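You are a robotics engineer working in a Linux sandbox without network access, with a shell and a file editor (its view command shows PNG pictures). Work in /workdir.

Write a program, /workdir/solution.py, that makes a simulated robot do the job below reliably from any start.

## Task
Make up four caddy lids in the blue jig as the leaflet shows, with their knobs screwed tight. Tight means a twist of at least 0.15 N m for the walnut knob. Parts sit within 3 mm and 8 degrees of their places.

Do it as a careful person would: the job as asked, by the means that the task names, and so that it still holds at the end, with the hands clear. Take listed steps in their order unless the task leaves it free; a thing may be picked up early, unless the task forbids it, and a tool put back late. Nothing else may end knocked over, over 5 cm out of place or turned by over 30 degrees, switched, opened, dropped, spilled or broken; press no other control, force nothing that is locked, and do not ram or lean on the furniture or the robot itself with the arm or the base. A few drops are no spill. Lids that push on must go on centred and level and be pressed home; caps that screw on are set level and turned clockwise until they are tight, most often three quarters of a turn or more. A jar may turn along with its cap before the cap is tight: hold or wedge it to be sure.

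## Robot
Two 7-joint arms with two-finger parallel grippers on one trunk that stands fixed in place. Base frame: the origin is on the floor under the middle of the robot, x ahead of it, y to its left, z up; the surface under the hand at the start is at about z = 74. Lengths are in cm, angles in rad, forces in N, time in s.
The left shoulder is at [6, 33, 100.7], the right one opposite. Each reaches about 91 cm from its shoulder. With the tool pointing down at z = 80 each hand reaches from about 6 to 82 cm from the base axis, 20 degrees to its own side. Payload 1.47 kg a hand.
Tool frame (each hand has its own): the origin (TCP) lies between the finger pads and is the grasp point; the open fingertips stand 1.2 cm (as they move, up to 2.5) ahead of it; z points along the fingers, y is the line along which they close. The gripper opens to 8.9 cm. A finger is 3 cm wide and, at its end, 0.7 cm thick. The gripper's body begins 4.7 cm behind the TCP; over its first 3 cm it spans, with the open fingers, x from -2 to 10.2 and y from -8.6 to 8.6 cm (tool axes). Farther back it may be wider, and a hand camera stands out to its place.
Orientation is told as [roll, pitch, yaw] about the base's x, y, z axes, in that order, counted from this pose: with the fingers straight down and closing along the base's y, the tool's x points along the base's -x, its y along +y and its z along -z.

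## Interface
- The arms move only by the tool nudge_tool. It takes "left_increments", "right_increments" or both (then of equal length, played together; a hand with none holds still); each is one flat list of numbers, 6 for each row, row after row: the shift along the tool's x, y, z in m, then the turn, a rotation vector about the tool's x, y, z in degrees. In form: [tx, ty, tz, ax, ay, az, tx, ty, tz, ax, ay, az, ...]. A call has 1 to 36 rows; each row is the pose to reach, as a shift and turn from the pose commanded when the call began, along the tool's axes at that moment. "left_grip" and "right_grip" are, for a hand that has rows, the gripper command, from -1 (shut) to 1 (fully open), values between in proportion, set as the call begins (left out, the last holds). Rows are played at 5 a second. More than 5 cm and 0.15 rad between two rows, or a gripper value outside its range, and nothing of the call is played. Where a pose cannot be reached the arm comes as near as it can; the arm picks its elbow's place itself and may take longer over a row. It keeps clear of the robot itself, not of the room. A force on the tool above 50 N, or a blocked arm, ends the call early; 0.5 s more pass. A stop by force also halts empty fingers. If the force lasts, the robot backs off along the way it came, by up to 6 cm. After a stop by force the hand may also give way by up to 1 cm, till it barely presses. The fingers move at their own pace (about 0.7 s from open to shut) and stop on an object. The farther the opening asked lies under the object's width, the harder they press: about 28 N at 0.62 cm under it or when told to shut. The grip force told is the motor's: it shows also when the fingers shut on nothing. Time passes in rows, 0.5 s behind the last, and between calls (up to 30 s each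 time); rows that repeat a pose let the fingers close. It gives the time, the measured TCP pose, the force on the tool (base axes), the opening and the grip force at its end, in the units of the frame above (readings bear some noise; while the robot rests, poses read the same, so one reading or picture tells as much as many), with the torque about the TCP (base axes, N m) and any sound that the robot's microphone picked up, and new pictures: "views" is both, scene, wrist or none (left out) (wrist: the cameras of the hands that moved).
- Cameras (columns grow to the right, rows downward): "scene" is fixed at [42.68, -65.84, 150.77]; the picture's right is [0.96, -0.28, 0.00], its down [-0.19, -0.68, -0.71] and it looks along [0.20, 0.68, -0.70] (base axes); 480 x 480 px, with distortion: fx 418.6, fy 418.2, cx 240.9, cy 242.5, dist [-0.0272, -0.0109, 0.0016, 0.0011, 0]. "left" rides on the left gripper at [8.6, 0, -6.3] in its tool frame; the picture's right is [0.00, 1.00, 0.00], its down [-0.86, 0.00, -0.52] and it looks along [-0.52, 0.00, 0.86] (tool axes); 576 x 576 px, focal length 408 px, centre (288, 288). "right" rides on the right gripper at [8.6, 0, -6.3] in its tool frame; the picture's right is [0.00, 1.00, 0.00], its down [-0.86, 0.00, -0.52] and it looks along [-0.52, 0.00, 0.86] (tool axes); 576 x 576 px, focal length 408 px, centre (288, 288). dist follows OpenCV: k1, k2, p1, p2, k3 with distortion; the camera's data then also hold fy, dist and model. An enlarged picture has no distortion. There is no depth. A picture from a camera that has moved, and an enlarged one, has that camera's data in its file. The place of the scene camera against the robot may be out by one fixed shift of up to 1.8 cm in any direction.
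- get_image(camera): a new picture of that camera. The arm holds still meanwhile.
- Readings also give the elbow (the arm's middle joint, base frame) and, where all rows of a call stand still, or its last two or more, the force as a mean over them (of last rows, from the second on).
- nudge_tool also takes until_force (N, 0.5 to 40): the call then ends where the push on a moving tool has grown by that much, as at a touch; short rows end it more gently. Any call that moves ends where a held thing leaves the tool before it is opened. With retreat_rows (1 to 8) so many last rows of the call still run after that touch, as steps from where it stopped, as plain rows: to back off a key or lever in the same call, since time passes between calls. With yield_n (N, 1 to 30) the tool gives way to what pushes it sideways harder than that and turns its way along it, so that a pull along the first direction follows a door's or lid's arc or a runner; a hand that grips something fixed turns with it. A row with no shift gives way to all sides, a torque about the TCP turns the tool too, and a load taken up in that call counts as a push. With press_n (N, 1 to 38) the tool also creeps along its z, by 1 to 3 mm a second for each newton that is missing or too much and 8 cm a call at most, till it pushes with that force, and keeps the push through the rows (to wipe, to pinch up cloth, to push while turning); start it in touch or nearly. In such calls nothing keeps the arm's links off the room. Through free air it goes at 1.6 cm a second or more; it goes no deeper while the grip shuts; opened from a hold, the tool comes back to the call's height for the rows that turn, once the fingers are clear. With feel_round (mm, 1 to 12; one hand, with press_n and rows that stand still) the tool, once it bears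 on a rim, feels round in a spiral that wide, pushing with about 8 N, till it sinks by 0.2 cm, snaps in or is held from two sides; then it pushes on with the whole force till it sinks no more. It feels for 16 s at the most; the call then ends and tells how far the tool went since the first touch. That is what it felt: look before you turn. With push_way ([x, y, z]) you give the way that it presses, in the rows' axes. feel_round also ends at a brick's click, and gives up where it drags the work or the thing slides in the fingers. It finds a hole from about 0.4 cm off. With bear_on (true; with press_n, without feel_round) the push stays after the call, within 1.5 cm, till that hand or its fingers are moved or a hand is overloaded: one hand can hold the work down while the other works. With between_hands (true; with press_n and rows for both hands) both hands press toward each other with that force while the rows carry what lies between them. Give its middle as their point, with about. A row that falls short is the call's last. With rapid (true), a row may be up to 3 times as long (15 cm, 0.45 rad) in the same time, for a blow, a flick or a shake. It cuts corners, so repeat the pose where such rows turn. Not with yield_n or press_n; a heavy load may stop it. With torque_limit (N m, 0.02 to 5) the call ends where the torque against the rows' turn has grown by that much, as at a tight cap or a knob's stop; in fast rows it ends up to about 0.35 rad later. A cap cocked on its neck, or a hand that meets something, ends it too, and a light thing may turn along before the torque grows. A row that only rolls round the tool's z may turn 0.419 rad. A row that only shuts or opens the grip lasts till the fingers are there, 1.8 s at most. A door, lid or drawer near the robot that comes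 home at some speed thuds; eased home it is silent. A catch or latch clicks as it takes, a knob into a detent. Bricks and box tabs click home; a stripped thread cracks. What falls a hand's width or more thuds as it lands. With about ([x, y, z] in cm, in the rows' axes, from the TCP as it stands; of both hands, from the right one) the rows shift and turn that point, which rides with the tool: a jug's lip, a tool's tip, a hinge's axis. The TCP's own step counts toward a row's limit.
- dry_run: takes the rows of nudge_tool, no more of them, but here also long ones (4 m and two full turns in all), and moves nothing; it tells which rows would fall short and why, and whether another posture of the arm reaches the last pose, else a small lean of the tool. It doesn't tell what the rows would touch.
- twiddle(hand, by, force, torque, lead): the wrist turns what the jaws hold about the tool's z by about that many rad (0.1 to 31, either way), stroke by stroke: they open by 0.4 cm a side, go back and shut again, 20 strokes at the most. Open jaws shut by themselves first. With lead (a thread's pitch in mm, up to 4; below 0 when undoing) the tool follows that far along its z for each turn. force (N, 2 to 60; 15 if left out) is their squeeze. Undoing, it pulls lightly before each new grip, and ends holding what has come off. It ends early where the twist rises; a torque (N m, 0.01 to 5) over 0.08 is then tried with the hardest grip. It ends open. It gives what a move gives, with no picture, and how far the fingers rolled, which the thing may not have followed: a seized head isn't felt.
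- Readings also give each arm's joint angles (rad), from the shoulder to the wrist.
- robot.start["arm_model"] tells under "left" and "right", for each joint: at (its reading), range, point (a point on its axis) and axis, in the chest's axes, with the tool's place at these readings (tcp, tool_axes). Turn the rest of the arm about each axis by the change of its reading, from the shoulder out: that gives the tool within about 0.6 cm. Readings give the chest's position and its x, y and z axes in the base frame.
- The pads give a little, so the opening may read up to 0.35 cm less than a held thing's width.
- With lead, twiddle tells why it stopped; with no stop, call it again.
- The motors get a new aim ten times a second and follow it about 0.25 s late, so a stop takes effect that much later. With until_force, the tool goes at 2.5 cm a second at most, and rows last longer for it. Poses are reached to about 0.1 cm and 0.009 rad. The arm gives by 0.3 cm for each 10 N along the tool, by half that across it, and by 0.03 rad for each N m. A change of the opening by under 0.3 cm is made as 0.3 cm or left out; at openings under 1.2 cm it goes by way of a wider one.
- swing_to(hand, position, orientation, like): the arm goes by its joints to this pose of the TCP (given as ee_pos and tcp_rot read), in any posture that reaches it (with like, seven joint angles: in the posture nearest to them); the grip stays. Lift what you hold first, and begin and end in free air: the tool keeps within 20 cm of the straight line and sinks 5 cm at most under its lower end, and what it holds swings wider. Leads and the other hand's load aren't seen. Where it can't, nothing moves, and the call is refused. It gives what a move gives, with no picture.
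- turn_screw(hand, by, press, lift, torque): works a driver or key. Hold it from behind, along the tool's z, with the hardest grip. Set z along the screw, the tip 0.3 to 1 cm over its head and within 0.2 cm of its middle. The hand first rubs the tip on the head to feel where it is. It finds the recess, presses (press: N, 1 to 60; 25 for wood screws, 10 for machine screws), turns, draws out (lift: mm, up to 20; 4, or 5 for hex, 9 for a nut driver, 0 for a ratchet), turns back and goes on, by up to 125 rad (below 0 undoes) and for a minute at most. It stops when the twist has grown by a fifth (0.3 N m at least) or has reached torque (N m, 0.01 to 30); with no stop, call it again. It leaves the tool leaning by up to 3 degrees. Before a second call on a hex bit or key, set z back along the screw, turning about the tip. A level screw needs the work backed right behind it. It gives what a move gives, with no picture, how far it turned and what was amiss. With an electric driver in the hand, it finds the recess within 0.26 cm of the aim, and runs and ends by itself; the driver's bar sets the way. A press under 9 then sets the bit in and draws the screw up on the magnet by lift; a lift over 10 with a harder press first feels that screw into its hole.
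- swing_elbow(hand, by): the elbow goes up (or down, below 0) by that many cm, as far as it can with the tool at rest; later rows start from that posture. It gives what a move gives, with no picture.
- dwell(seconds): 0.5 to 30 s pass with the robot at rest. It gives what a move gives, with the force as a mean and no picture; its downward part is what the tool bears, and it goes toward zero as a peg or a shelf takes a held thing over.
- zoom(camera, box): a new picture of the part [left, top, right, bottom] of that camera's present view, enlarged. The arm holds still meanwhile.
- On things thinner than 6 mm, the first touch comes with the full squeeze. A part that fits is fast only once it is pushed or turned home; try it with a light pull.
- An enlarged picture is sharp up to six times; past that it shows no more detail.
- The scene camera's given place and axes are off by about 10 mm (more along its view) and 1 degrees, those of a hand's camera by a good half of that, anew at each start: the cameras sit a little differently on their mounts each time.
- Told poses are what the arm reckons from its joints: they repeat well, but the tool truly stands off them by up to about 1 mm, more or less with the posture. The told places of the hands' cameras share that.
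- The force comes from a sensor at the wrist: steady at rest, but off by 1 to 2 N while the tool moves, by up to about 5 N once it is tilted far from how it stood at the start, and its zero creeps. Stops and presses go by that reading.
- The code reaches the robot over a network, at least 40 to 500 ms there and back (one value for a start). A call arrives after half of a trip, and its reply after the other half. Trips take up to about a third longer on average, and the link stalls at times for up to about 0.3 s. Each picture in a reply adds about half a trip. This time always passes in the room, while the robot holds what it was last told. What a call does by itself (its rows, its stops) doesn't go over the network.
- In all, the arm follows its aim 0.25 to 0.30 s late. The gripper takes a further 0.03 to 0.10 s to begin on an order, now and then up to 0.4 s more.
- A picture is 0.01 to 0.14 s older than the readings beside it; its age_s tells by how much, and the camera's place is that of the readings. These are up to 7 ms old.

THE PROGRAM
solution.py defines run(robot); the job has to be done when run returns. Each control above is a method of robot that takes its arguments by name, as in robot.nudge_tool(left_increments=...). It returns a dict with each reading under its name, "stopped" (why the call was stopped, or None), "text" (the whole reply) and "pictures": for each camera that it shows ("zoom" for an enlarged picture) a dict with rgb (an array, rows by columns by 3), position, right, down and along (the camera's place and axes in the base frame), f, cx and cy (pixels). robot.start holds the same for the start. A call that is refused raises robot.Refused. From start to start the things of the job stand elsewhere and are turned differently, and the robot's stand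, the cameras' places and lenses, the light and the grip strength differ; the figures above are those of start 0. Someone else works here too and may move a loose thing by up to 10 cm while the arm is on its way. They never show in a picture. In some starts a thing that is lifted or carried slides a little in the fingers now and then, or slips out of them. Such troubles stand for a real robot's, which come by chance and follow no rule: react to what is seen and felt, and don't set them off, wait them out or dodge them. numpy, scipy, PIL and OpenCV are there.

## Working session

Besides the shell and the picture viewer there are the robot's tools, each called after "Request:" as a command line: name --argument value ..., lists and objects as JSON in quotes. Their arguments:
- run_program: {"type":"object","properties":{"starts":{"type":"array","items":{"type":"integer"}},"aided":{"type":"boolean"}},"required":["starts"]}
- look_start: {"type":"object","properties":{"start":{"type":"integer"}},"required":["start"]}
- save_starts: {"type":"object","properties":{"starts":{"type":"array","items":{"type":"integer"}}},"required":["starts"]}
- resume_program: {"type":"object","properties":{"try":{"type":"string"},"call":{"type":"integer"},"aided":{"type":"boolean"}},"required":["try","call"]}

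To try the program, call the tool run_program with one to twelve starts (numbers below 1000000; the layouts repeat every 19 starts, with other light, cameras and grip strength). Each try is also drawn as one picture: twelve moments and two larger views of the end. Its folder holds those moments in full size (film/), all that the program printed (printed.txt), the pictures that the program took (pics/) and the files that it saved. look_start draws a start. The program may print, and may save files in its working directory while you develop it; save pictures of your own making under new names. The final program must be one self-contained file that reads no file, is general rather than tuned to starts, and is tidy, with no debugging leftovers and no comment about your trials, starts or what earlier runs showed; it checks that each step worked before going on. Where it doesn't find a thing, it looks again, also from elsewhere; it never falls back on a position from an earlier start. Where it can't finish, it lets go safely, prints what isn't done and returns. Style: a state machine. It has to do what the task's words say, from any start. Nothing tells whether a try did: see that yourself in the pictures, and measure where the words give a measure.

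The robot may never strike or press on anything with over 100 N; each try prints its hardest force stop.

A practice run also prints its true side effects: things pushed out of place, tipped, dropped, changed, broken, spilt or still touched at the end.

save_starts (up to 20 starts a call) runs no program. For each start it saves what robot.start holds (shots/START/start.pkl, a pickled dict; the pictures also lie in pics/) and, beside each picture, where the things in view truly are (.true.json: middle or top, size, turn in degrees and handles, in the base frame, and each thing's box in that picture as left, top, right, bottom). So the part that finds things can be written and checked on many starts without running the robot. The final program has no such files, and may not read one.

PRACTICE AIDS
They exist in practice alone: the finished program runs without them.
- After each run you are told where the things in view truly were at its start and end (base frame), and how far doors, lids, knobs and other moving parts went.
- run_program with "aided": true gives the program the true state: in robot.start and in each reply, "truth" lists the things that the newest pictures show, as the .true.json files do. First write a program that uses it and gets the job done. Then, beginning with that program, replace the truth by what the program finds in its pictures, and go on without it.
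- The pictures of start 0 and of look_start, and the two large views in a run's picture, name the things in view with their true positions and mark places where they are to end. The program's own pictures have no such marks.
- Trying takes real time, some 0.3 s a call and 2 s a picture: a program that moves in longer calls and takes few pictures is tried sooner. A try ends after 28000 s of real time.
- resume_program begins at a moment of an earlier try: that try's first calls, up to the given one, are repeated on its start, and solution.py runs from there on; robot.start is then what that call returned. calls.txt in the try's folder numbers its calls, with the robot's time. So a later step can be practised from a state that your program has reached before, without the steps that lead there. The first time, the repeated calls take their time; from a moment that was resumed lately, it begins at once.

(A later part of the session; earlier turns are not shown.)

Request:
run_program --starts '[0,5,12,7,16,9]' --aided true

```text
start 0: the program ran to its end; ended at 65 s after 35 calls; force stops 0; side effects: none; picture: runs/008_start0/film.png
truly, at the start (base frame, cm): lid core middle [52.9, 22.2, 75.8], turned -176.0 degrees; lid seal middle [75.1, 33.7, 75.7], turned -90.0 degrees; bamboo top middle [59.4, -38.1, 74.6], turned 140.0 degrees; lid core middle [54.7, 44.0, 75.8], turned 1.0 degrees; lid seal middle [75.1, 24.7, 75.7], turned -90.0 degrees; bamboo top middle [52.8, -17.7, 74.6], turned -12.0 degrees; lid core middle [60.2, 29.9, 75.8], turned -149.0 degrees; lid seal middle [83.1, 33.7, 75.7], turned -90.0 degrees; bamboo top middle [83.0, -2.9, 74.6], turned 124.0 degrees; lid core middle [61.7, 51.7, 75.8], turned 14.0 degrees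; lid seal middle [83.1, 24.7, 75.7], turned -90.0 degrees; bamboo top middle [61.2, -18.2, 74.6], turned -87.0 degrees; walnut knob middle [54.9, -4.4, 75.3], turned -82.0 degrees; walnut knob middle [55.9, -9.9, 75.3], turned 105.0 degrees; walnut knob middle [92.5, -22.8, 75.3], turned -7.0 degrees; walnut knob middle [65.1, -10.1, 75.3], turned -163.0 degrees
truly, at the end (base frame, cm): lid core middle [52.9, 22.2, 75.8], turned -176.0 degrees; lid seal middle [75.1, 33.7, 75.7], turned -90.0 degrees; bamboo top middle [59.4, -38.1, 74.6], turned 140.0 degrees; lid core middle [54.7, 44.0, 75.8], turned 1.0 degrees; lid seal middle [75.1, 24.7, 75.7], turned -90.0 degrees; bamboo top middle [52.8, -17.7, 74.6], turned -12.0 degrees; lid core middle [60.2, 29.9, 75.8], turned -149.0 degrees; lid seal middle [83.1, 33.7, 75.7], turned -90.0 degrees; bamboo top middle [83.0, -2.9, 74.6], turned 124.0 degrees; lid core middle [61.7, 51.7, 75.8], turned 14.0 degrees; lid seal middle [83.1, 24.7, 75.7], turned -90.0 degrees; bamboo top middle [61.2, -18.2, 74.6], turned -87.0 degrees; walnut knob middle [54.9, -4.4, 75.3], turned -82.0 degrees; walnut knob middle [55.9, -9.9, 75.3], turned 105.0 degrees; walnut knob middle [92.5, -22.8, 75.3], turned -7.0 degrees; walnut knob middle [65.1, -10.1, 75.3], turned -163.0 degrees
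park left None [ 0.7 -0.9 -0.9  2.3 -0.7  1.5 -1.8]
right [ 0.85 -0.43  0.67] [0.31 0.22 0.88] [67.94  6.05 74.73] -0.006 0.27 0.9
park right None [-0.2 -0.5 -0.3  2.4 -0.1  1.2 -2.3]
left [ 0.15 -0.08  0.36] [-0.29 -0.2  -0.29] [67.9   6.16 74.71] 0.004 0.35 0.6
park left None [ 0.4 -0.7 -0.7  2.4 -0.4  1.3 -2. ]
grip 22.8
grip 21.7

start 5: the program ran to its end; ended at 67 s after 35 calls; force stops 0; side effects: none; picture: runs/008_start5/film.png
truly, at the start (base frame, cm): lid core middle [31.9, -5.0, 75.8], turned 73.0 degrees; lid seal middle [51.5, 25.7, 75.7], turned -96.0 degrees; bamboo top middle [63.2, -6.8, 74.6], turned 63.0 degrees; lid core middle [29.0, 8.2, 75.8], turned -69.0 degrees; lid seal middle [50.6, 16.8, 75.7], turned -96.0 degrees; bamboo top middle [50.0, -24.8, 74.6], turned -96.0 degrees; lid core middle [32.7, 40.8, 75.8], turned -61.0 degrees; lid seal middle [59.4, 25.0, 75.7], turned -96.0 degrees; bamboo top middle [63.3, -22.9, 74.6], turned 78.0 degrees; lid core middle [51.1, 39.4, 75.8], turned 18.0 degrees; lid seal middle [58.5, 16.0, 75.7], turned -96.0 degrees; bamboo top middle [39.1, -26.2, 74.6], turned 147.0 degrees; walnut knob middle [51.3, -42.7, 75.3], turned -64.0 degrees; walnut knob middle [35.5, -38.1, 75.3], turned 176.0 degrees; walnut knob middle [35.4, -17.3, 75.3], turned -67.0 degrees; walnut knob middle [77.8, -27.0, 75.3], turned 155.0 degrees
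truly, at the end (base frame, cm): lid core middle [31.9, -5.0, 75.8], turned 73.0 degrees; lid seal middle [51.5, 25.7, 75.7], turned -96.0 degrees; bamboo top middle [63.2, -6.8, 74.6], turned 63.0 degrees; lid core middle [29.0, 8.2, 75.8], turned -69.0 degrees; lid seal middle [50.6, 16.8, 75.7], turned -96.0 degrees; bamboo top middle [50.0, -24.8, 74.6], turned -96.0 degrees; lid core middle [32.7, 40.8, 75.8], turned -61.0 degrees; lid seal middle [59.4, 25.0, 75.7], turned -96.0 degrees; lid core middle [51.1, 39.4, 75.8], turned 18.0 degrees; lid seal middle [58.5, 16.0, 75.7], turned -96.0 degrees; bamboo top middle [39.1, -26.2, 74.6], turned 147.0 degrees; walnut knob middle [51.3, -42.7, 75.3], turned -64.0 degrees; walnut knob middle [35.5, -38.1, 75.3], turned 176.0 degrees; walnut knob middle [35.4, -17.3, 75.3], turned -67.0 degrees; seal board middle [55.0, 20.9, 74.7], turned -96.0 degrees
park left None [ 0.5 -0.7 -0.8  2.3 -0.5  1.3 -2. ]
right [ 0.3  -0.11  0.4 ] [0.06 0.25 0.03] [48.   -4.03 74.75] 0.003 0.22 0.9
park right None [ 0.5 -0.7 -0.8  2.3 -0.5  1.4 -2. ]
left [-0.26  0.11  2.26] [0.36 0.08 0.24] [47.95 -4.07 74.89] -0.008 0.73 0.6
park left None [ 0.7 -0.9 -0.9  2.3 -0.6  1.5 -1.8]
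grip 23.1
grip 22.9

start 12: the program ran to its end; ended at 80 s after 36 calls; force stops 0; side effects: none; picture: runs/008_start12/film.png
truly, at the start (base frame, cm): lid core middle [38.8, -14.6, 75.8], turned 130.0 degrees; lid seal middle [58.5, 18.0, 75.7], turned -71.0 degrees; bamboo top middle [40.4, -46.3, 74.6], turned 117.0 degrees; lid core middle [72.2, -6.4, 75.8], turned 127.0 degrees; lid seal middle [61.4, 9.5, 75.7], turned -71.0 degrees; bamboo top middle [64.6, -52.3, 74.6], turned -81.0 degrees; lid core middle [44.5, 3.2, 75.8], turned 91.0 degrees; lid seal middle [66.0, 20.6, 75.7], turned -71.0 degrees; bamboo top middle [63.0, -33.4, 74.6], turned -40.0 degrees; lid core middle [57.6, 34.5, 75.8], turned 173.0 degrees; lid seal middle [69.0, 12.1, 75.7], turned -71.0 degrees; bamboo top middle [51.2, -34.7, 74.6], turned 56.0 degrees; walnut knob middle [59.8, -62.2, 75.3], turned 118.0 degrees; walnut knob middle [45.8, -10.1, 75.3], turned -69.0 degrees; walnut knob middle [44.8, -22.4, 75.3], turned 113.0 degrees; walnut knob middle [42.4, -31.7, 75.3], turned 12.0 degrees
truly, at the end (base frame, cm): lid core middle [38.8, -14.6, 75.8], turned 130.0 degrees; lid seal middle [58.5, 18.0, 75.7], turned -71.0 degrees; bamboo top middle [40.4, -46.3, 74.6], turned 117.0 degrees; lid core middle [72.2, -6.4, 75.8], turned 127.0 degrees; lid seal middle [61.4, 9.5, 75.7], turned -71.0 degrees; bamboo top middle [64.6, -52.3, 74.6], turned -81.0 degrees; lid core middle [44.5, 3.2, 75.8], turned 91.0 degrees; lid seal middle [66.0, 20.6, 75.7], turned -71.0 degrees; bamboo top middle [63.0, -33.4, 74.6], turned -40.0 degrees; lid core middle [57.6, 34.5, 75.8], turned 173.0 degrees; lid seal middle [69.0, 12.1, 75.7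], turned -71.0 degrees; bamboo top middle [51.2, -34.7, 74.6], turned 56.0 degrees; walnut knob middle [59.8, -62.2, 75.3], turned 118.0 degrees; walnut knob middle [45.8, -10.1, 75.3], turned -69.0 degrees; walnut knob middle [44.8, -22.4, 75.3], turned 113.0 degrees; walnut knob middle [42.4, -31.7, 75.3], turned 12.0 degrees
park left None [ 0.1 -0.5 -0.5  2.4 -0.3  1.3 -2.2]
right [-0.14 -0.94  0.44] [-0.51  0.3   0.06] [ 58.05 -13.96  74.71] 0.003 0.23 0.7
park right None [-0.4 -0.4 -0.1  2.4 -0.   1.2 -2.4]
left [0.05 0.41 0.04] [-0.29 -0.68  0.77] [ 57.91 -13.97  74.69] -0.009 0.21 0.6
park left None [-0.  -0.5 -0.4  2.4 -0.2  1.2 -2.3]
grip 22.6
grip 22.8

start 7: the program ran to its end; ended at 66 s after 35 calls; force stops 0; side effects: none; picture: runs/008_start7/film.png
truly, at the start (base frame, cm): lid core middle [83.1, 16.9, 75.8], turned -20.0 degrees; lid seal middle [62.5, 20.6, 75.7], turned -82.0 degrees; bamboo top middle [79.2, -38.8, 74.6], turned -166.0 degrees; lid core middle [69.8, 33.0, 75.8], turned -40.0 degrees; lid seal middle [63.8, 11.7, 75.7], turned -82.0 degrees; bamboo top middle [77.6, -6.7, 74.6], turned -173.0 degrees; lid core middle [48.0, -9.0, 75.8], turned -52.0 degrees; lid seal middle [70.4, 21.8, 75.7], turned -82.0 degrees; bamboo top middle [77.9, 2.1, 74.6], turned 7.0 degrees; lid core middle [56.5, 33.6, 75.8], turned -153.0 degrees; lid seal middle [71.7, 12.8, 75.7], turned -82.0 degrees; bamboo top middle [56.7, -45.2, 74.6], turned -109.0 degrees; walnut knob middle [58.8, -55.4, 75.3], turned -59.0 degrees; walnut knob middle [75.5, -30.3, 75.3], turned -45.0 degrees; walnut knob middle [47.1, -23.8, 75.3], turned 91.0 degrees; walnut knob middle [69.0, -33.1, 75.3], turned -93.0 degrees
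truly, at the end (base frame, cm): lid core middle [83.1, 16.9, 75.8], turned -20.0 degrees; lid seal middle [62.5, 20.6, 75.7], turned -82.0 degrees; bamboo top middle [79.2, -38.8, 74.6], turned -166.0 degrees; lid core middle [69.8, 33.0, 75.8], turned -40.0 degrees; lid seal middle [63.8, 11.7, 75.7], turned -82.0 degrees; bamboo top middle [77.6, -6.7, 74.6], turned -173.0 degrees; lid seal middle [70.4, 21.8, 75.7], turned -82.0 degrees; bamboo top middle [77.9, 2.1, 74.6], turned 7.0 degrees; lid core middle [56.5, 33.6, 75.8], turned -153.0 degrees; lid seal middle [71.7, 12.8, 75.7], turned -82.0 degrees; bamboo top middle [56.7, -45.2, 74.6], turned -109.0 degrees; walnut knob middle [58.8, -55.4, 75.3], turned -59.0 degrees; walnut knob middle [75.5, -30.3, 75.3], turned -45.0 degrees; walnut knob middle [69.0, -33.1, 75.3], turned -93.0 degrees; tea brick middle [59.0, 78.0, 74.9], turned -89.0 degrees
park left None [-0.9 -0.5  0.3  2.4  0.2  1.2 -2.6]
right [ 0.12 -0.1  -0.26] [-0.56  0.58  0.17] [62.91 -9.03 74.8 ] -0.003 0.2 0.7
park right None [ 0.5 -0.7 -0.8  2.4 -0.5  1.4 -2. ]
left [-0.08  0.24 -0.49] [-0.    0.67 -0.4 ] [63.07 -8.91 74.9 ] 0.007 0.2 0.6
park left None [-2.6  0.7  2.3  2.3 -0.5  1.4 -2. ]
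grip 22.7
grip 19.0

start 16: the program ran to its end; ended at 68 s after 36 calls; force stops 0; side effects: none; picture: runs/008_start16/film.png
truly, at the start (base frame, cm): lid core middle [54.3, 24.0, 75.8], turned -99.0 degrees; lid seal middle [70.3, 35.7, 75.7], turned -104.0 degrees; bamboo top middle [69.6, -27.4, 74.6], turned -65.0 degrees; lid core middle [73.0, 50.2, 75.8], turned -160.0 degrees; lid seal middle [68.1, 27.0, 75.7], turned -104.0 degrees; bamboo top middle [66.8, -18.3, 74.6], turned -13.0 degrees; lid core middle [55.1, 50.8, 75.8], turned -140.0 degrees; lid seal middle [78.0, 33.8, 75.7], turned -104.0 degrees; bamboo top middle [56.9, -14.3, 74.6], turned 121.0 degrees; lid core middle [49.5, 37.3, 75.8], turned 146.0 degrees; lid seal middle [75.8, 25.0, 75.7], turned -104.0 degrees; bamboo top middle [84.9, -32.6, 74.6], turned -19.0 degrees; walnut knob middle [54.0, 16.9, 75.3], turned 25.0 degrees; walnut knob middle [46.7, -27.7, 75.3], turned 107.0 degrees; walnut knob middle [58.4, -22.8, 75.3], turned -32.0 degrees; walnut knob middle [75.6, -11.6, 75.3], turned 83.0 degrees
truly, at the end (base frame, cm): lid core middle [54.3, 24.0, 75.8], turned -99.0 degrees; lid seal middle [70.3, 35.7, 75.7], turned -104.0 degrees; bamboo top middle [69.6, -27.4, 74.6], turned -65.0 degrees; lid core middle [73.0, 50.2, 75.8], turned -160.0 degrees; lid seal middle [68.1, 27.0, 75.7], turned -104.0 degrees; bamboo top middle [66.8, -18.3, 74.6], turned -13.0 degrees; lid core middle [55.1, 50.8, 75.8], turned -140.0 degrees; lid seal middle [78.0, 33.8, 75.7], turned -104.0 degrees; bamboo top middle [56.9, -14.3, 74.6], turned 121.0 degrees; lid core middle [49.5, 37.3, 75.8], turned 146.0 degrees; lid seal middle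 [75.8, 25.0, 75.7], turned -104.0 degrees; bamboo top middle [84.9, -32.6, 74.6], turned -19.0 degrees; walnut knob middle [54.0, 16.9, 75.3], turned 25.0 degrees; walnut knob middle [46.7, -27.7, 75.3], turned 107.0 degrees; walnut knob middle [58.4, -22.8, 75.3], turned -32.0 degrees; walnut knob middle [75.6, -11.6, 75.3], turned 83.0 degrees
park left None [-0.1 -0.5 -0.4  2.4 -0.2  1.2 -2.3]
right [ 0.15 -0.45 -0.13] [-0.35 -0.79  0.01] [67.94  6.05 74.73] 0.001 0.29 0.7
park right None [-0.2 -0.5 -0.2  2.4 -0.1  1.2 -2.3]
left [-0.44 -0.38  0.07] [ 0.17  1.77 -1.93] [67.93  5.96 74.96] 0.039 0.41 0.6
park left None [-0.2 -0.5 -0.3  2.4 -0.1  1.2 -2.3]
grip 22.4
grip 22.7

start 9: the program ran to its end; ended at 69 s after 35 calls; force stops 0; side effects: none; picture: runs/008_start9/film.png
truly, at the start (base frame, cm): lid core middle [33.0, 5.5, 75.8], turned -49.0 degrees; lid seal middle [54.4, 18.2, 75.7], turned -99.0 degrees; bamboo top middle [41.1, -32.7, 74.6], turned 131.0 degrees; lid core middle [48.5, 30.8, 75.8], turned 178.0 degrees; lid seal middle [52.9, 9.3, 75.7], turned -99.0 degrees; bamboo top middle [36.0, -14.1, 74.6], turned 171.0 degrees; lid core middle [70.5, 11.4, 75.8], turned -6.0 degrees; lid seal middle [62.3, 16.9, 75.7], turned -99.0 degrees; bamboo top middle [68.6, -11.3, 74.6], turned 120.0 degrees; lid core middle [39.7, 12.7, 75.8], turned -179.0 degrees; lid seal middle [60.8, 8.0, 75.7], turned -99.0 degrees; bamboo top middle [39.0, -50.3, 74.6], turned -52.0 degrees; walnut knob middle [66.4, -27.6, 75.3], turned 102.0 degrees; walnut knob middle [38.5, -3.5, 75.3], turned -18.0 degrees; walnut knob middle [62.8, -35.6, 75.3], turned -77.0 degrees; walnut knob middle [75.5, -32.2, 75.3], turned 18.0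 degrees
truly, at the end (base frame, cm): lid core middle [33.0, 5.5, 75.8], turned -49.0 degrees; lid seal middle [54.4, 18.2, 75.7], turned -99.0 degrees; lid core middle [48.5, 30.8, 75.8], turned 178.0 degrees; lid seal middle [52.9, 9.3, 75.7], turned -99.0 degrees; lid core middle [70.5, 11.4, 75.8], turned -6.0 degrees; lid seal middle [62.3, 16.9, 75.7], turned -99.0 degrees; bamboo top middle [68.6, -11.3, 74.6], turned 120.0 degrees; lid core middle [39.7, 12.7, 75.8], turned -179.0 degrees; lid seal middle [60.8, 8.0, 75.7], turned -99.0 degrees; bamboo top middle [39.0, -50.3, 74.6], turned -52.0 degrees; walnut knob middle [66.4, -27.6, 75.3], turned 102.0 degrees; walnut knob middle [38.5, -3.5, 75.3], turned -18.0 degrees; walnut knob middle [62.8, -35.6, 75.3], turned -77.0 degrees; walnut knob middle [75.5, -32.2, 75.3], turned 18.0 degrees; tea brick middle [49.0, 78.0, 74.9], turned -89.0 degrees
park left None [ 0.1 -0.5 -0.5  2.4 -0.3  1.3 -2.2]
right [-0.36 -0.52  1.16] [-0.44  0.38 -0.1 ] [53.12 -9.04 74.71] -0.005 0.25 0.8
park right None [ 0.7 -0.8 -0.9  2.3 -0.6  1.4 -1.9]
left [-0.35 -0.33 -0.19] [ 0.37  0.17 -0.43] [52.98 -9.02 75.  ] 0.004 0.35 0.6
park left None [ 0.2 -0.5 -0.6  2.4 -0.3  1.3 -2.2]
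grip 22.2
grip 19.0
```

```bash
cd /workdir; ls; ls dev src runs; cat src/10_head.py src/20_shapes.py
```

```text
dev
pics
runs
shots
solution.py
src
start0
tile.py
tmp
dev:
base0.py
base1.py
collect.py
colors.py
fitjig.py
fitjig2.py
fitparts.py
fix_r4.npy
geo.py
kin.py
lib.py
mk.sh
t_jig.py

runs:
002_start4
003_start4
004_start4
005_start4
006_start4
007_start4
008_start0
008_start12
008_start16
008_start5
008_start7
008_start9

src:
10_head.py
20_shapes.py
30_view.py
40_arm.py
"""Makes up four caddy lids in the blue jig: cores, seals, bamboo tops, then knobs screwed tight.

Lengths are in cm and angles in rad, in the robot's base frame unless a name says otherwise.
"""
from dataclasses import dataclass
from functools import cached_property
from itertools import product

import cv2
import numpy as np
from scipy import ndimage
from scipy.optimize import least_squares
from scipy.spatial.transform import Rotation

TABLE = 74.0
UP = np.array([0.0, 0.0, 1.0])
QUARTER = np.pi / 2


# ---------------------------------------------------------------- poses

def wrap(angle, period=2 * np.pi):
    return (angle + period / 2) % period - period / 2


def turn(vector):
    return Rotation.from_rotvec(vector).as_matrix()


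def turn_vector(matrix):
    return Rotation.from_matrix(matrix).as_rotvec()


def unit(vectors):
    return vectors / (np.linalg.norm(vectors, axis=-1, keepdims=True) + 1e-9)


class Pose:
    """A rigid placement; the columns of rot are its axes."""

    def __init__(self, pos=(0, 0, 0), rot=None):
        self.pos = np.array(pos, float)
        self.rot = np.eye(3) if rot is None else np.array(rot, float)

    @staticmethod
    def level(pos, yaw=0.0):
        return Pose(pos, turn(UP * yaw))

    @staticmethod
    def tool(pos, yaw, pitch=0.0):
        """A hand pointing down, turned by yaw and leaning by pitch about its closing line."""
        return Pose(pos, turn(UP * yaw) @ turn([0, pitch + np.pi, 0]))

    def __matmul__(self, other):
        if isinstance(other, Pose):
            return Pose(self.pos + self.rot @ other.pos, self.rot @ other.rot)
        return np.asarray(other) @ self.rot.T + self.pos

    def inverse(self):
        return Pose(-self.rot.T @ self.pos, self.rot.T)

    def shifted(self, shift):
        return Pose(self.pos + shift, self.rot)

    def nudged(self, step):
        """Shifted and turned along its own axes by the six numbers of step."""
        return self @ Pose(step[:3], turn(step[3:]))

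    def spun(self, angle, centre):
        """Turned about the plumb line through centre."""
        spin = turn(UP * angle)
        return Pose(centre + spin @ (self.pos - centre), spin @ self.rot)

    @property
    def yaw(self):
        return np.arctan2(-self.rot[0, 1], self.rot[1, 1])

    @property
    def tilt(self):
        return np.arccos(np.clip(self.rot[2, 2], -1, 1))


def apart(a, b):
    """Horizontal distance between two poses."""
    return np.linalg.norm((a.pos - b.pos)[:2])


# ---------------------------------------------------------------- shapes

def polygon(sides, half, z):
    """Corners, anticlockwise, of a square of that half width or of a circle of that radius."""
    angles = (np.arange(sides) + 0.5) * 2 * np.pi / sides
    radius = half * np.sqrt(2) if sides == 4 else half
    return np.column_stack([radius * np.cos(angles), radius * np.sin(angles), np.full(sides, z)])


def edge_samples(start, end, face_a, face_b, sharp, spacing=0.6):
    """Rows of point, direction, the normals of the two faces, and whether a crease shows."""
    count = max(1, round(np.linalg.norm(end - start) / spacing))
    return [np.r_[start + (end - start) * (k + 0.5) / count, unit(end - start), face_a, face_b, sharp]
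            for k in range(count)]


class Solid:
    """A convex stack of rings, each given as (half width, height)."""

    def __init__(self, sides, *rings):
        self.rings = np.array([polygon(sides, *ring) for ring in rings])
        following = np.roll(self.rings, -1, axis=1)
        walls = unit(np.cross(following[:-1] - self.rings[:-1], self.rings[1:] - self.rings[:-1]))
        faces = np.concatenate([np.tile(-UP, (1, sides, 1)), walls, np.tile(UP, (1, sides, 1))])
        self.normals = faces.reshape(-1, 3)
        self.offsets = (faces * np.concatenate([self.rings[:1], self.rings])).sum(2).ravel()
        self.samples = []
        for i, k in product(range(len(rings)), range(sides)):
            top = i == len(rings) - 1
            self.samples += edge_samples(self.rings[i, k], following[i, k], faces[i, k], faces[i + 1, k],
                                         top or sides == 4)
            if not top and rings[i + 1][1] - rings[i][1] > 0.3:
                self.samples += edge_samples(self.rings[i, k], self.rings[i + 1, k], walls[i, k - 1],
                                             walls[i, k], False, spacing=0.35)

    def hides(self, points, eye):
        gap = self.offsets - points @ self.normals.T
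        rate = (eye - points) @ self.normals.T
        crossing = gap / np.where(np.abs(rate) < 1e-9, 1e-9, rate)
        enters = np.where(rate < 0, crossing, 0).max(1)
        leaves = np.where(rate >= 0, crossing, 1).min(1)
        return leaves - enters > 0.002


class Shape:
    """The edges of a thing in its own frame, whose origin is the middle of its underside."""
    signed = False

    def __init__(self, *solids, holes=()):
        self.solids = solids
        samples = [row for solid in solids for row in solid.samples]
        for rim in holes:
            for start, end in zip(rim, np.roll(rim, -1, axis=0)):
                samples += edge_samples(start, end, UP, UP, True)
        self.samples = np.array(samples)
        self.corners = np.concatenate([solid.rings.reshape(-1, 3) for solid in solids])

    def edges(self, eye):
        """Points and directions of the edges that show from eye."""
        points = self.samples[:, :3]
        first = ((eye - points) * self.samples[:, 6:9]).sum(1) > 0
        second = ((eye - points) * self.samples[:, 9:12]).sum(1) > 0
        shows = (first ^ second) | (first & (self.samples[:, 12] > 0))
        for solid in self.solids:
            shows[shows] = ~solid.hides(points[shows], eye)
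        return points[shows], self.samples[shows, 3:6]


class JigShape:
    """The outlines of the jig's blue body; its origin is at the height of the pockets' floor."""
    signed = True
    FLOOR, DEPTH, CHAMFER = 0.8, 0.7, 0.12
    BODY, PLATE, LABEL, POCKET = (9.0, 8.53), (9.0, 11.5), (0.81, 2.51), (2.265, 2.265)
    POCKETS = np.array([(x, y, 0.0) for x, y in product((4.8, -4.8), (4.8, -4.8))])

    def __init__(self):
        rows = self.outline((0, 0, 0), self.BODY, 1, 15) + self.outline((0, 0, 0), self.LABEL, -1, 7)
        self.on_body = np.arange(len(rows) + 112) < 60
        self.on_label = ~self.on_body & (np.arange(len(rows) + 112) < len(rows))
        for centre in self.POCKETS:
            rows += self.outline(centre, self.POCKET, -1, 7)
        self.points, self.outward = np.array(rows).transpose(1, 0, 2)

    @staticmethod
    def outline(centre, halves, sign, count):
        rows = []
        for axis, side, share in product((0, 1), (1, -1), np.linspace(-0.75, 0.75, count)):
            normal, along = np.eye(3)[axis] * side, np.eye(3)[1 - axis]
            rows.append((centre + normal * halves[axis] + along * halves[1 - axis] * share, normal * sign))
        return rows

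    def edges(self, eye):
        """Where the blue ends as seen from eye; the blue lies to the left of each direction."""
        faces_eye = ((eye - self.points) * self.outward).sum(1) > 0
        heights = np.where(self.on_label, self.DEPTH + 0.03, np.where(faces_eye, 0, self.DEPTH - self.CHAMFER))
        shows = ~(self.on_body & faces_eye & (self.outward[:, 0] != 0))
        return (self.points + np.outer(heights, UP))[shows], np.cross(UP, self.outward)[shows]

    def pattern(self, yaw, cell):
        """A top view, 1 on the blue and 0 elsewhere, with NaN outside the jig's surroundings."""
        steps = np.arange(-round(15 / cell), round(15 / cell) + 1) * cell
        x, y = np.meshgrid(steps, steps, indexing="ij")
        local = np.abs(np.dstack([x, y]) @ turn(UP * yaw)[:2, :2])
        blue = (local < self.BODY).all(2) & ~(local < self.LABEL).all(2)
        blue &= ~(np.abs(local - self.POCKETS[0, :2]) < self.POCKET).all(2)
        return np.where((local < np.add(self.BODY, 1.5)).all(2), blue, np.nan)


JIG = JigShape()


@dataclass(frozen=True, eq=False)
class Kind:
    name: str
    shape: Shape
    width: float        # across the faces that are gripped
    body: float         # height of the part without its stud
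    rest: float         # height of its underside over the table where it is laid out
    seat: float         # height of its underside over the pocket's floor when it is put in
    lead_in: float      # how far over its seat it may first touch
    grip_height: float  # the pads' aim, over its underside
    tip_height: float   # the fingertips' lowest point, over its underside
    square: bool = True


CORE = Kind("core", Shape(Solid(4, (2.2, 0.08), (2.2, 1.38)), Solid(4, (1.8, 1.38), (1.8, 2.1), (1.66, 2.29)),
                          Solid(8, (0.3, 2.29), (0.3, 3.58), (0.21, 3.7))),
            width=4.4, body=2.3, rest=0.0, seat=0.0, lead_in=0.7, grip_height=1.15, tip_height=0.78)
SEAL = Kind("seal", Shape(Solid(4, (2.55, 0), (2.55, 0.5)), holes=[polygon(4, 1.845, 0.5)]),
            width=5.1, body=0.5, rest=1.5, seat=1.4, lead_in=0.9, grip_height=0.25, tip_height=-0.35)
TOP = Kind("top", Shape(Solid(4, (2.8, 0), (2.8, 1.2)), holes=[polygon(12, 0.4, 1.2)]),
           width=5.6, body=1.2, rest=0.0, seat=1.9, lead_in=1.8, grip_height=0.7, tip_height=0.25)
KNOB = Kind("knob", Shape(Solid(24, (0.87, 0), (0.87, 0.4)),
                          Solid(24, (0.87, 0.4), (1.3, 0.85), (1.3, 2.2), (1.03, 2.6))),
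            width=2.6, body=2.6, rest=0.0, seat=3.63, lead_in=0.2, grip_height=1.5, tip_height=0.5,
            square=False)
KINDS = (CORE, SEAL, TOP, KNOB)
```

```bash
cd /workdir; cat src/30_view.py
```

```text
# ---------------------------------------------------------------- pictures

class Grid:
    """Cells on a level plane in front of the robot; rows run along x and columns along y."""

    def __init__(self, cell):
        self.cell = cell
        self.corner = np.array([12.0, -85.0])
        self.x, self.y = np.meshgrid(np.arange(12, 115, cell), np.arange(-85, 85, cell), indexing="ij")

    def place(self, index):
        return self.corner + np.asarray(index) * self.cell

    def read(self, image, points):
        index = np.rint((points[..., :2] - self.corner) / self.cell).astype(int)
        return image[np.clip(index[..., 0], 0, image.shape[0] - 1), np.clip(index[..., 1], 0, image.shape[1] - 1)]

    def disc(self, radius):
        steps = np.arange(-round(radius / self.cell), round(radius / self.cell) + 1) * self.cell
        return (np.hypot(*np.meshgrid(steps, steps)) <= radius).astype(np.uint8)


GRID = Grid(0.3)


class View:
    """A picture with its camera. mount corrects the camera's told place; bench is the table's colour."""
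    DIRECTIONS = 8

    def __init__(self, picture, mount=np.zeros(6), bench=None):
        self.rgb = picture["rgb"].astype(np.float32)
        self.focal = picture["f"]
        self.centre = np.array([picture["cx"], picture["cy"]]) - 0.5
        self.told = Pose(picture["position"], np.column_stack([picture[k] for k in ("right", "down", "along")]))
        self.camera = self.told.nudged(mount)
        self.bench = bench
        self.clear = np.zeros(self.rgb.shape[:2], np.uint8)
        self.clear[3:-3, 3:-3] = 1
        self.strengths = {}

    def project(self, points, camera=None):
        local = (camera or self.camera).inverse() @ points
        return local[..., :2] / np.maximum(local[..., 2:], 0.5) * self.focal + self.centre

    def index(self, pixels):
        pixels = np.clip(np.rint(pixels), 0, np.array(self.clear.shape[::-1]) - 1).astype(int)
        return pixels[..., 1], pixels[..., 0]

    def shows(self, points):
        return self.clear[self.index(self.project(points))] > 0

    def pixels_per_cm(self, point):
        return self.focal / max((self.camera.inverse() @ point)[2], 1.0)

    def outline(self, points):
        """A mask of the convex hull of these points."""
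        hull = cv2.convexHull(np.rint(np.clip(self.project(points), -5000, 5000)).astype(np.int32))
        return cv2.fillConvexPoly(np.zeros_like(self.clear), hull, 1)

    def blank(self, points):
        """Leaves out of all searches what lies behind the hull of these points."""
        self.clear[self.outline(points) > 0] = 0
        self.strengths.clear()

    def from_above(self, image, z):
        """The image laid out on GRID at height z, and which cells the picture shows."""
        pixels = self.project(np.dstack([GRID.x, GRID.y, np.full_like(GRID.x, z)]))
        return image[self.index(pixels)], self.clear[self.index(pixels)] > 0

    @cached_property
    def smooth(self):
        return cv2.GaussianBlur(self.rgb, (0, 0), 0.9)

    @cached_property
    def tones(self):
        """Redness, blueness and lightness of each pixel, as logarithms."""
        red, green, blue = cv2.split(np.log(cv2.GaussianBlur(self.rgb, (0, 0), 1.3) + 8))
        return np.dstack([red - green, blue - green, green])

    @cached_property
    def colours(self):
        """Masks of the colours of the things, told apart by how they differ from the table."""
        red, blue, light = cv2.split(self.tones - self.bench)
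        table = (np.abs(red) < 0.045) & (np.abs(blue) < 0.06) & (light > -1.3)
        if table.mean() > 0.05:
            light = light - np.median(light[table])
        return {"table": table,
                "core": (light < -0.3) & (blue > 0.035) & (np.abs(red - 0.07) < 0.065) & (blue - red < 0.13),
                "seal": (light > 0.2) & (np.abs(red - 0.06) < 0.08) & (np.abs(blue - 0.06) < 0.08),
                "top": (red > 0.12) & (red - blue > 0.28) & (light > -0.12),
                "knob": (red > 0.115) & (blue > -0.11) & (light < -0.2),
                "jig": blue - red > 0.35}

    def strength(self, slack):
        """For each direction, how plain an edge across it lies within slack pixels: 0 to 1."""
        if slack not in self.strengths:
            if slack == 0:
                log = np.log(self.smooth + 12)
                gx, gy = (cv2.Sobel(log, cv2.CV_32F, *order) / 8 for order in ((1, 0), (0, 1)))
                xx, xy, yy = (gx * gx).mean(2), (gx * gy).mean(2), (gy * gy).mean(2)
                angles = np.arange(self.DIRECTIONS, dtype=np.float32) * np.pi / self.DIRECTIONS
                rates = np.array([np.sqrt(np.abs(c * c * xx + 2 * c * s * xy + s * s * yy))
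                                  for c, s in zip(np.cos(angles), np.sin(angles))])
                excess = np.maximum(rates - np.roll(rates, self.DIRECTIONS // 2, axis=0) - 0.005, 0)
                self.strengths[0] = excess / (excess + 0.04) * self.clear
            else:
                disc = cv2.getStructuringElement(cv2.MORPH_ELLIPSE, (2 * slack + 1,) * 2)
                self.strengths[slack] = np.array([cv2.dilate(layer, disc) for layer in self.strength(0)])
        return self.strengths[slack]

    def model_edges(self, shape, pose):
        """The shape's edge points in its own frame, their pixels, and the edges' normals in the picture."""
        points, directions = shape.edges(pose.inverse() @ self.camera.pos)
        pixels = self.project(pose @ points)
        along = unit(self.project(pose @ (points + 0.05 * directions)) - pixels)
        return points, pixels, along[:, ::-1] * (-1, 1)

    def search(self, shape, poses, shifts, slack):
        """The pose, among all poses with all shifts, whose edges the picture bears out best."""
        strength = self.strength(int(np.clip(round(slack * self.pixels_per_cm(poses[0].pos)), 1, 6)))
        best, best_score = poses[0], -1.0
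        for pose in poses:
            points, _, normals = self.model_edges(shape, pose)
            layers = np.rint(np.arctan2(normals[:, 1], normals[:, 0]) / np.pi * self.DIRECTIONS).astype(int)
            rows, columns = self.index(self.project((pose @ points)[None] + shifts[:, None]))
            scores = strength[layers % self.DIRECTIONS, rows, columns].sum(1)
            scores = scores / (0.7 * self.clear[rows, columns].sum(1) + 0.3 * len(points))
            if scores.max() > best_score:
                best, best_score = pose.shifted(shifts[scores.argmax()]), scores.max()
        return best

    def find_edges(self, shape, pose, reach):
        """The picture's edges within reach pixels of the shape's, and how many were looked for."""
        points, pixels, normals = self.model_edges(shape, pose)
        seen = self.clear[self.index(pixels)] > 0
        points, pixels, normals = points[seen], pixels[seen], normals[seen]
        if not seen.any():
            return points, pixels, normals, 0
        steps = np.arange(-reach - 1, reach + 1.1, 0.5)
        profiles = 0
        for aside in (-1.5, 0, 1.5):
            line = (pixels + aside * normals[:, ::-1] * (-1, 1))[:, None] + steps[:, None] * normals[:, None]
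            profiles = profiles + cv2.remap(self.smooth, line.astype(np.float32), None, cv2.INTER_CUBIC) / 3
        slopes = np.gradient(profiles, 0.5, axis=1)
        slopes = slopes[..., 0] if shape.signed else np.sqrt((slopes ** 2).mean(2))
        contrast = slopes / (profiles.mean(2) + 12)
        peaks = (slopes[:, 1:-1] >= slopes[:, :-2]) & (slopes[:, 1:-1] > slopes[:, 2:])
        merit = peaks * (slopes if shape.signed else np.sqrt(contrast))[:, 1:-1]
        at = (merit * np.exp(-0.5 * (steps[1:-1] / reach) ** 2)).argmax(1) + 1
        each = np.arange(len(at))
        before, peak, after = (slopes[each, at + k] for k in (-1, 0, 1))
        offsets = steps[at] + 0.25 * np.clip((after - before) / (2 * peak - before - after + 1e-6), -1, 1)
        found = peaks[each, at - 1] & (contrast[each, at] > 0.025) & (peak > 1.2)
        return points[found], (pixels + offsets[:, None] * normals)[found], normals[found], len(points)

    def fit(self, shape, pose, spread, reaches=(4, 2.5, 2)):
        """Draws the pose to the picture's edges; spread is how far each of its six numbers may stray.

        Returns the pose and the share of the shape's edges that the picture bears out.
        """
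        step = np.zeros(6)
        for reach in reaches:
            points, pixels, normals, sought = self.find_edges(shape, pose.nudged(step), reach)
            if len(points) < 12:
                return pose, 0.0

            def misses(trial):
                return ((self.project(pose.nudged(trial) @ points) - pixels) * normals).sum(1)

            for _ in range(4):
                miss = misses(step)
                slope = np.column_stack([misses(step + d) - miss for d in np.eye(6) * 1e-4]) / 1e-4
                weighted = slope.T / (1 + (miss / (0.3 * reach)) ** 2)
                stiffness = 1 / np.square(spread)
                step = step - np.linalg.solve(weighted @ slope + np.diag(stiffness),
                                              weighted @ miss + stiffness * step)
        return pose.nudged(step), (np.abs(misses(step)) < 1.2).sum() / sought


def lattice(reach, step, axes=np.eye(3)[:2]):
    """Shifts that fill a square or cube along the given axes."""
    steps = np.arange(-round(reach / step), round(reach / step) + 1) * step
    return np.array(list(product(steps, repeat=len(axes)))) @ axes


def find_jig(view, yaws):
    """A rough pose of the jig from the blue in one picture, and how well the blue matches: 0 to 1."""
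    z = TABLE + JIG.FLOOR
    blue, seen = view.from_above(view.tones[..., 1] - view.tones[..., 0] > 0.33, z + JIG.DEPTH)
    blue, other = (blue & seen).astype(np.float32), (~blue & seen).astype(np.float32)
    best = (None, 0.0)
    for yaw in yaws:
        pattern = JIG.pattern(yaw, GRID.cell)
        inside, outside = (np.float32(pattern == value) for value in (1, 0))
        match = (cv2.filter2D(blue - other, -1, inside / inside.sum(), borderType=cv2.BORDER_CONSTANT)
                 + cv2.filter2D(other - 2 * blue, -1, outside / outside.sum(), borderType=cv2.BORDER_CONSTANT)) / 2
        if match.max() > best[1]:
            place = GRID.place(np.unravel_index(match.argmax(), match.shape))
            best = (Pose.level([*place, z], yaw), match.max())
    return best


def calibrate(views, jig):
    """The camera's true mount and the jig's pose from several views of the jig, and the median miss in pixels."""
    sightings = []
    for view in views:
        pose, match = find_jig(view, jig.yaw + np.radians([-5, -2.5, 0, 2.5, 5]))
        if match > 0.35 and apart(pose, jig) < 5:
            pose, support = view.fit(JIG, pose, (2, 2, 2, 0.03, 0.03, 0.1), reaches=(12, 8, 5, 3, 2))
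            if support > 0.6:
                sightings.append((view, *view.find_edges(JIG, pose, 2)[:3]))
    if len(sightings) < 4:
        return np.zeros(6), jig, np.inf

    def placed(x):
        return Pose.level([x[6], x[7], TABLE + JIG.FLOOR + x[8]], x[9])

    def misses(x):
        each = [((view.project(placed(x) @ points, view.told.nudged(x[:6])) - pixels) * normals).sum(1)
                for view, points, pixels, normals in sightings]
        return np.concatenate(each + [x[:6] / (0.5, 0.5, 1, 0.01, 0.01, 0.01), [x[8] / 0.05]])

    result = least_squares(misses, np.r_[np.zeros(6), jig.pos[:2], 0, jig.yaw], loss="soft_l1", x_scale="jac")
    return result.x[:6], placed(result.x), np.median(np.abs(result.fun))
```

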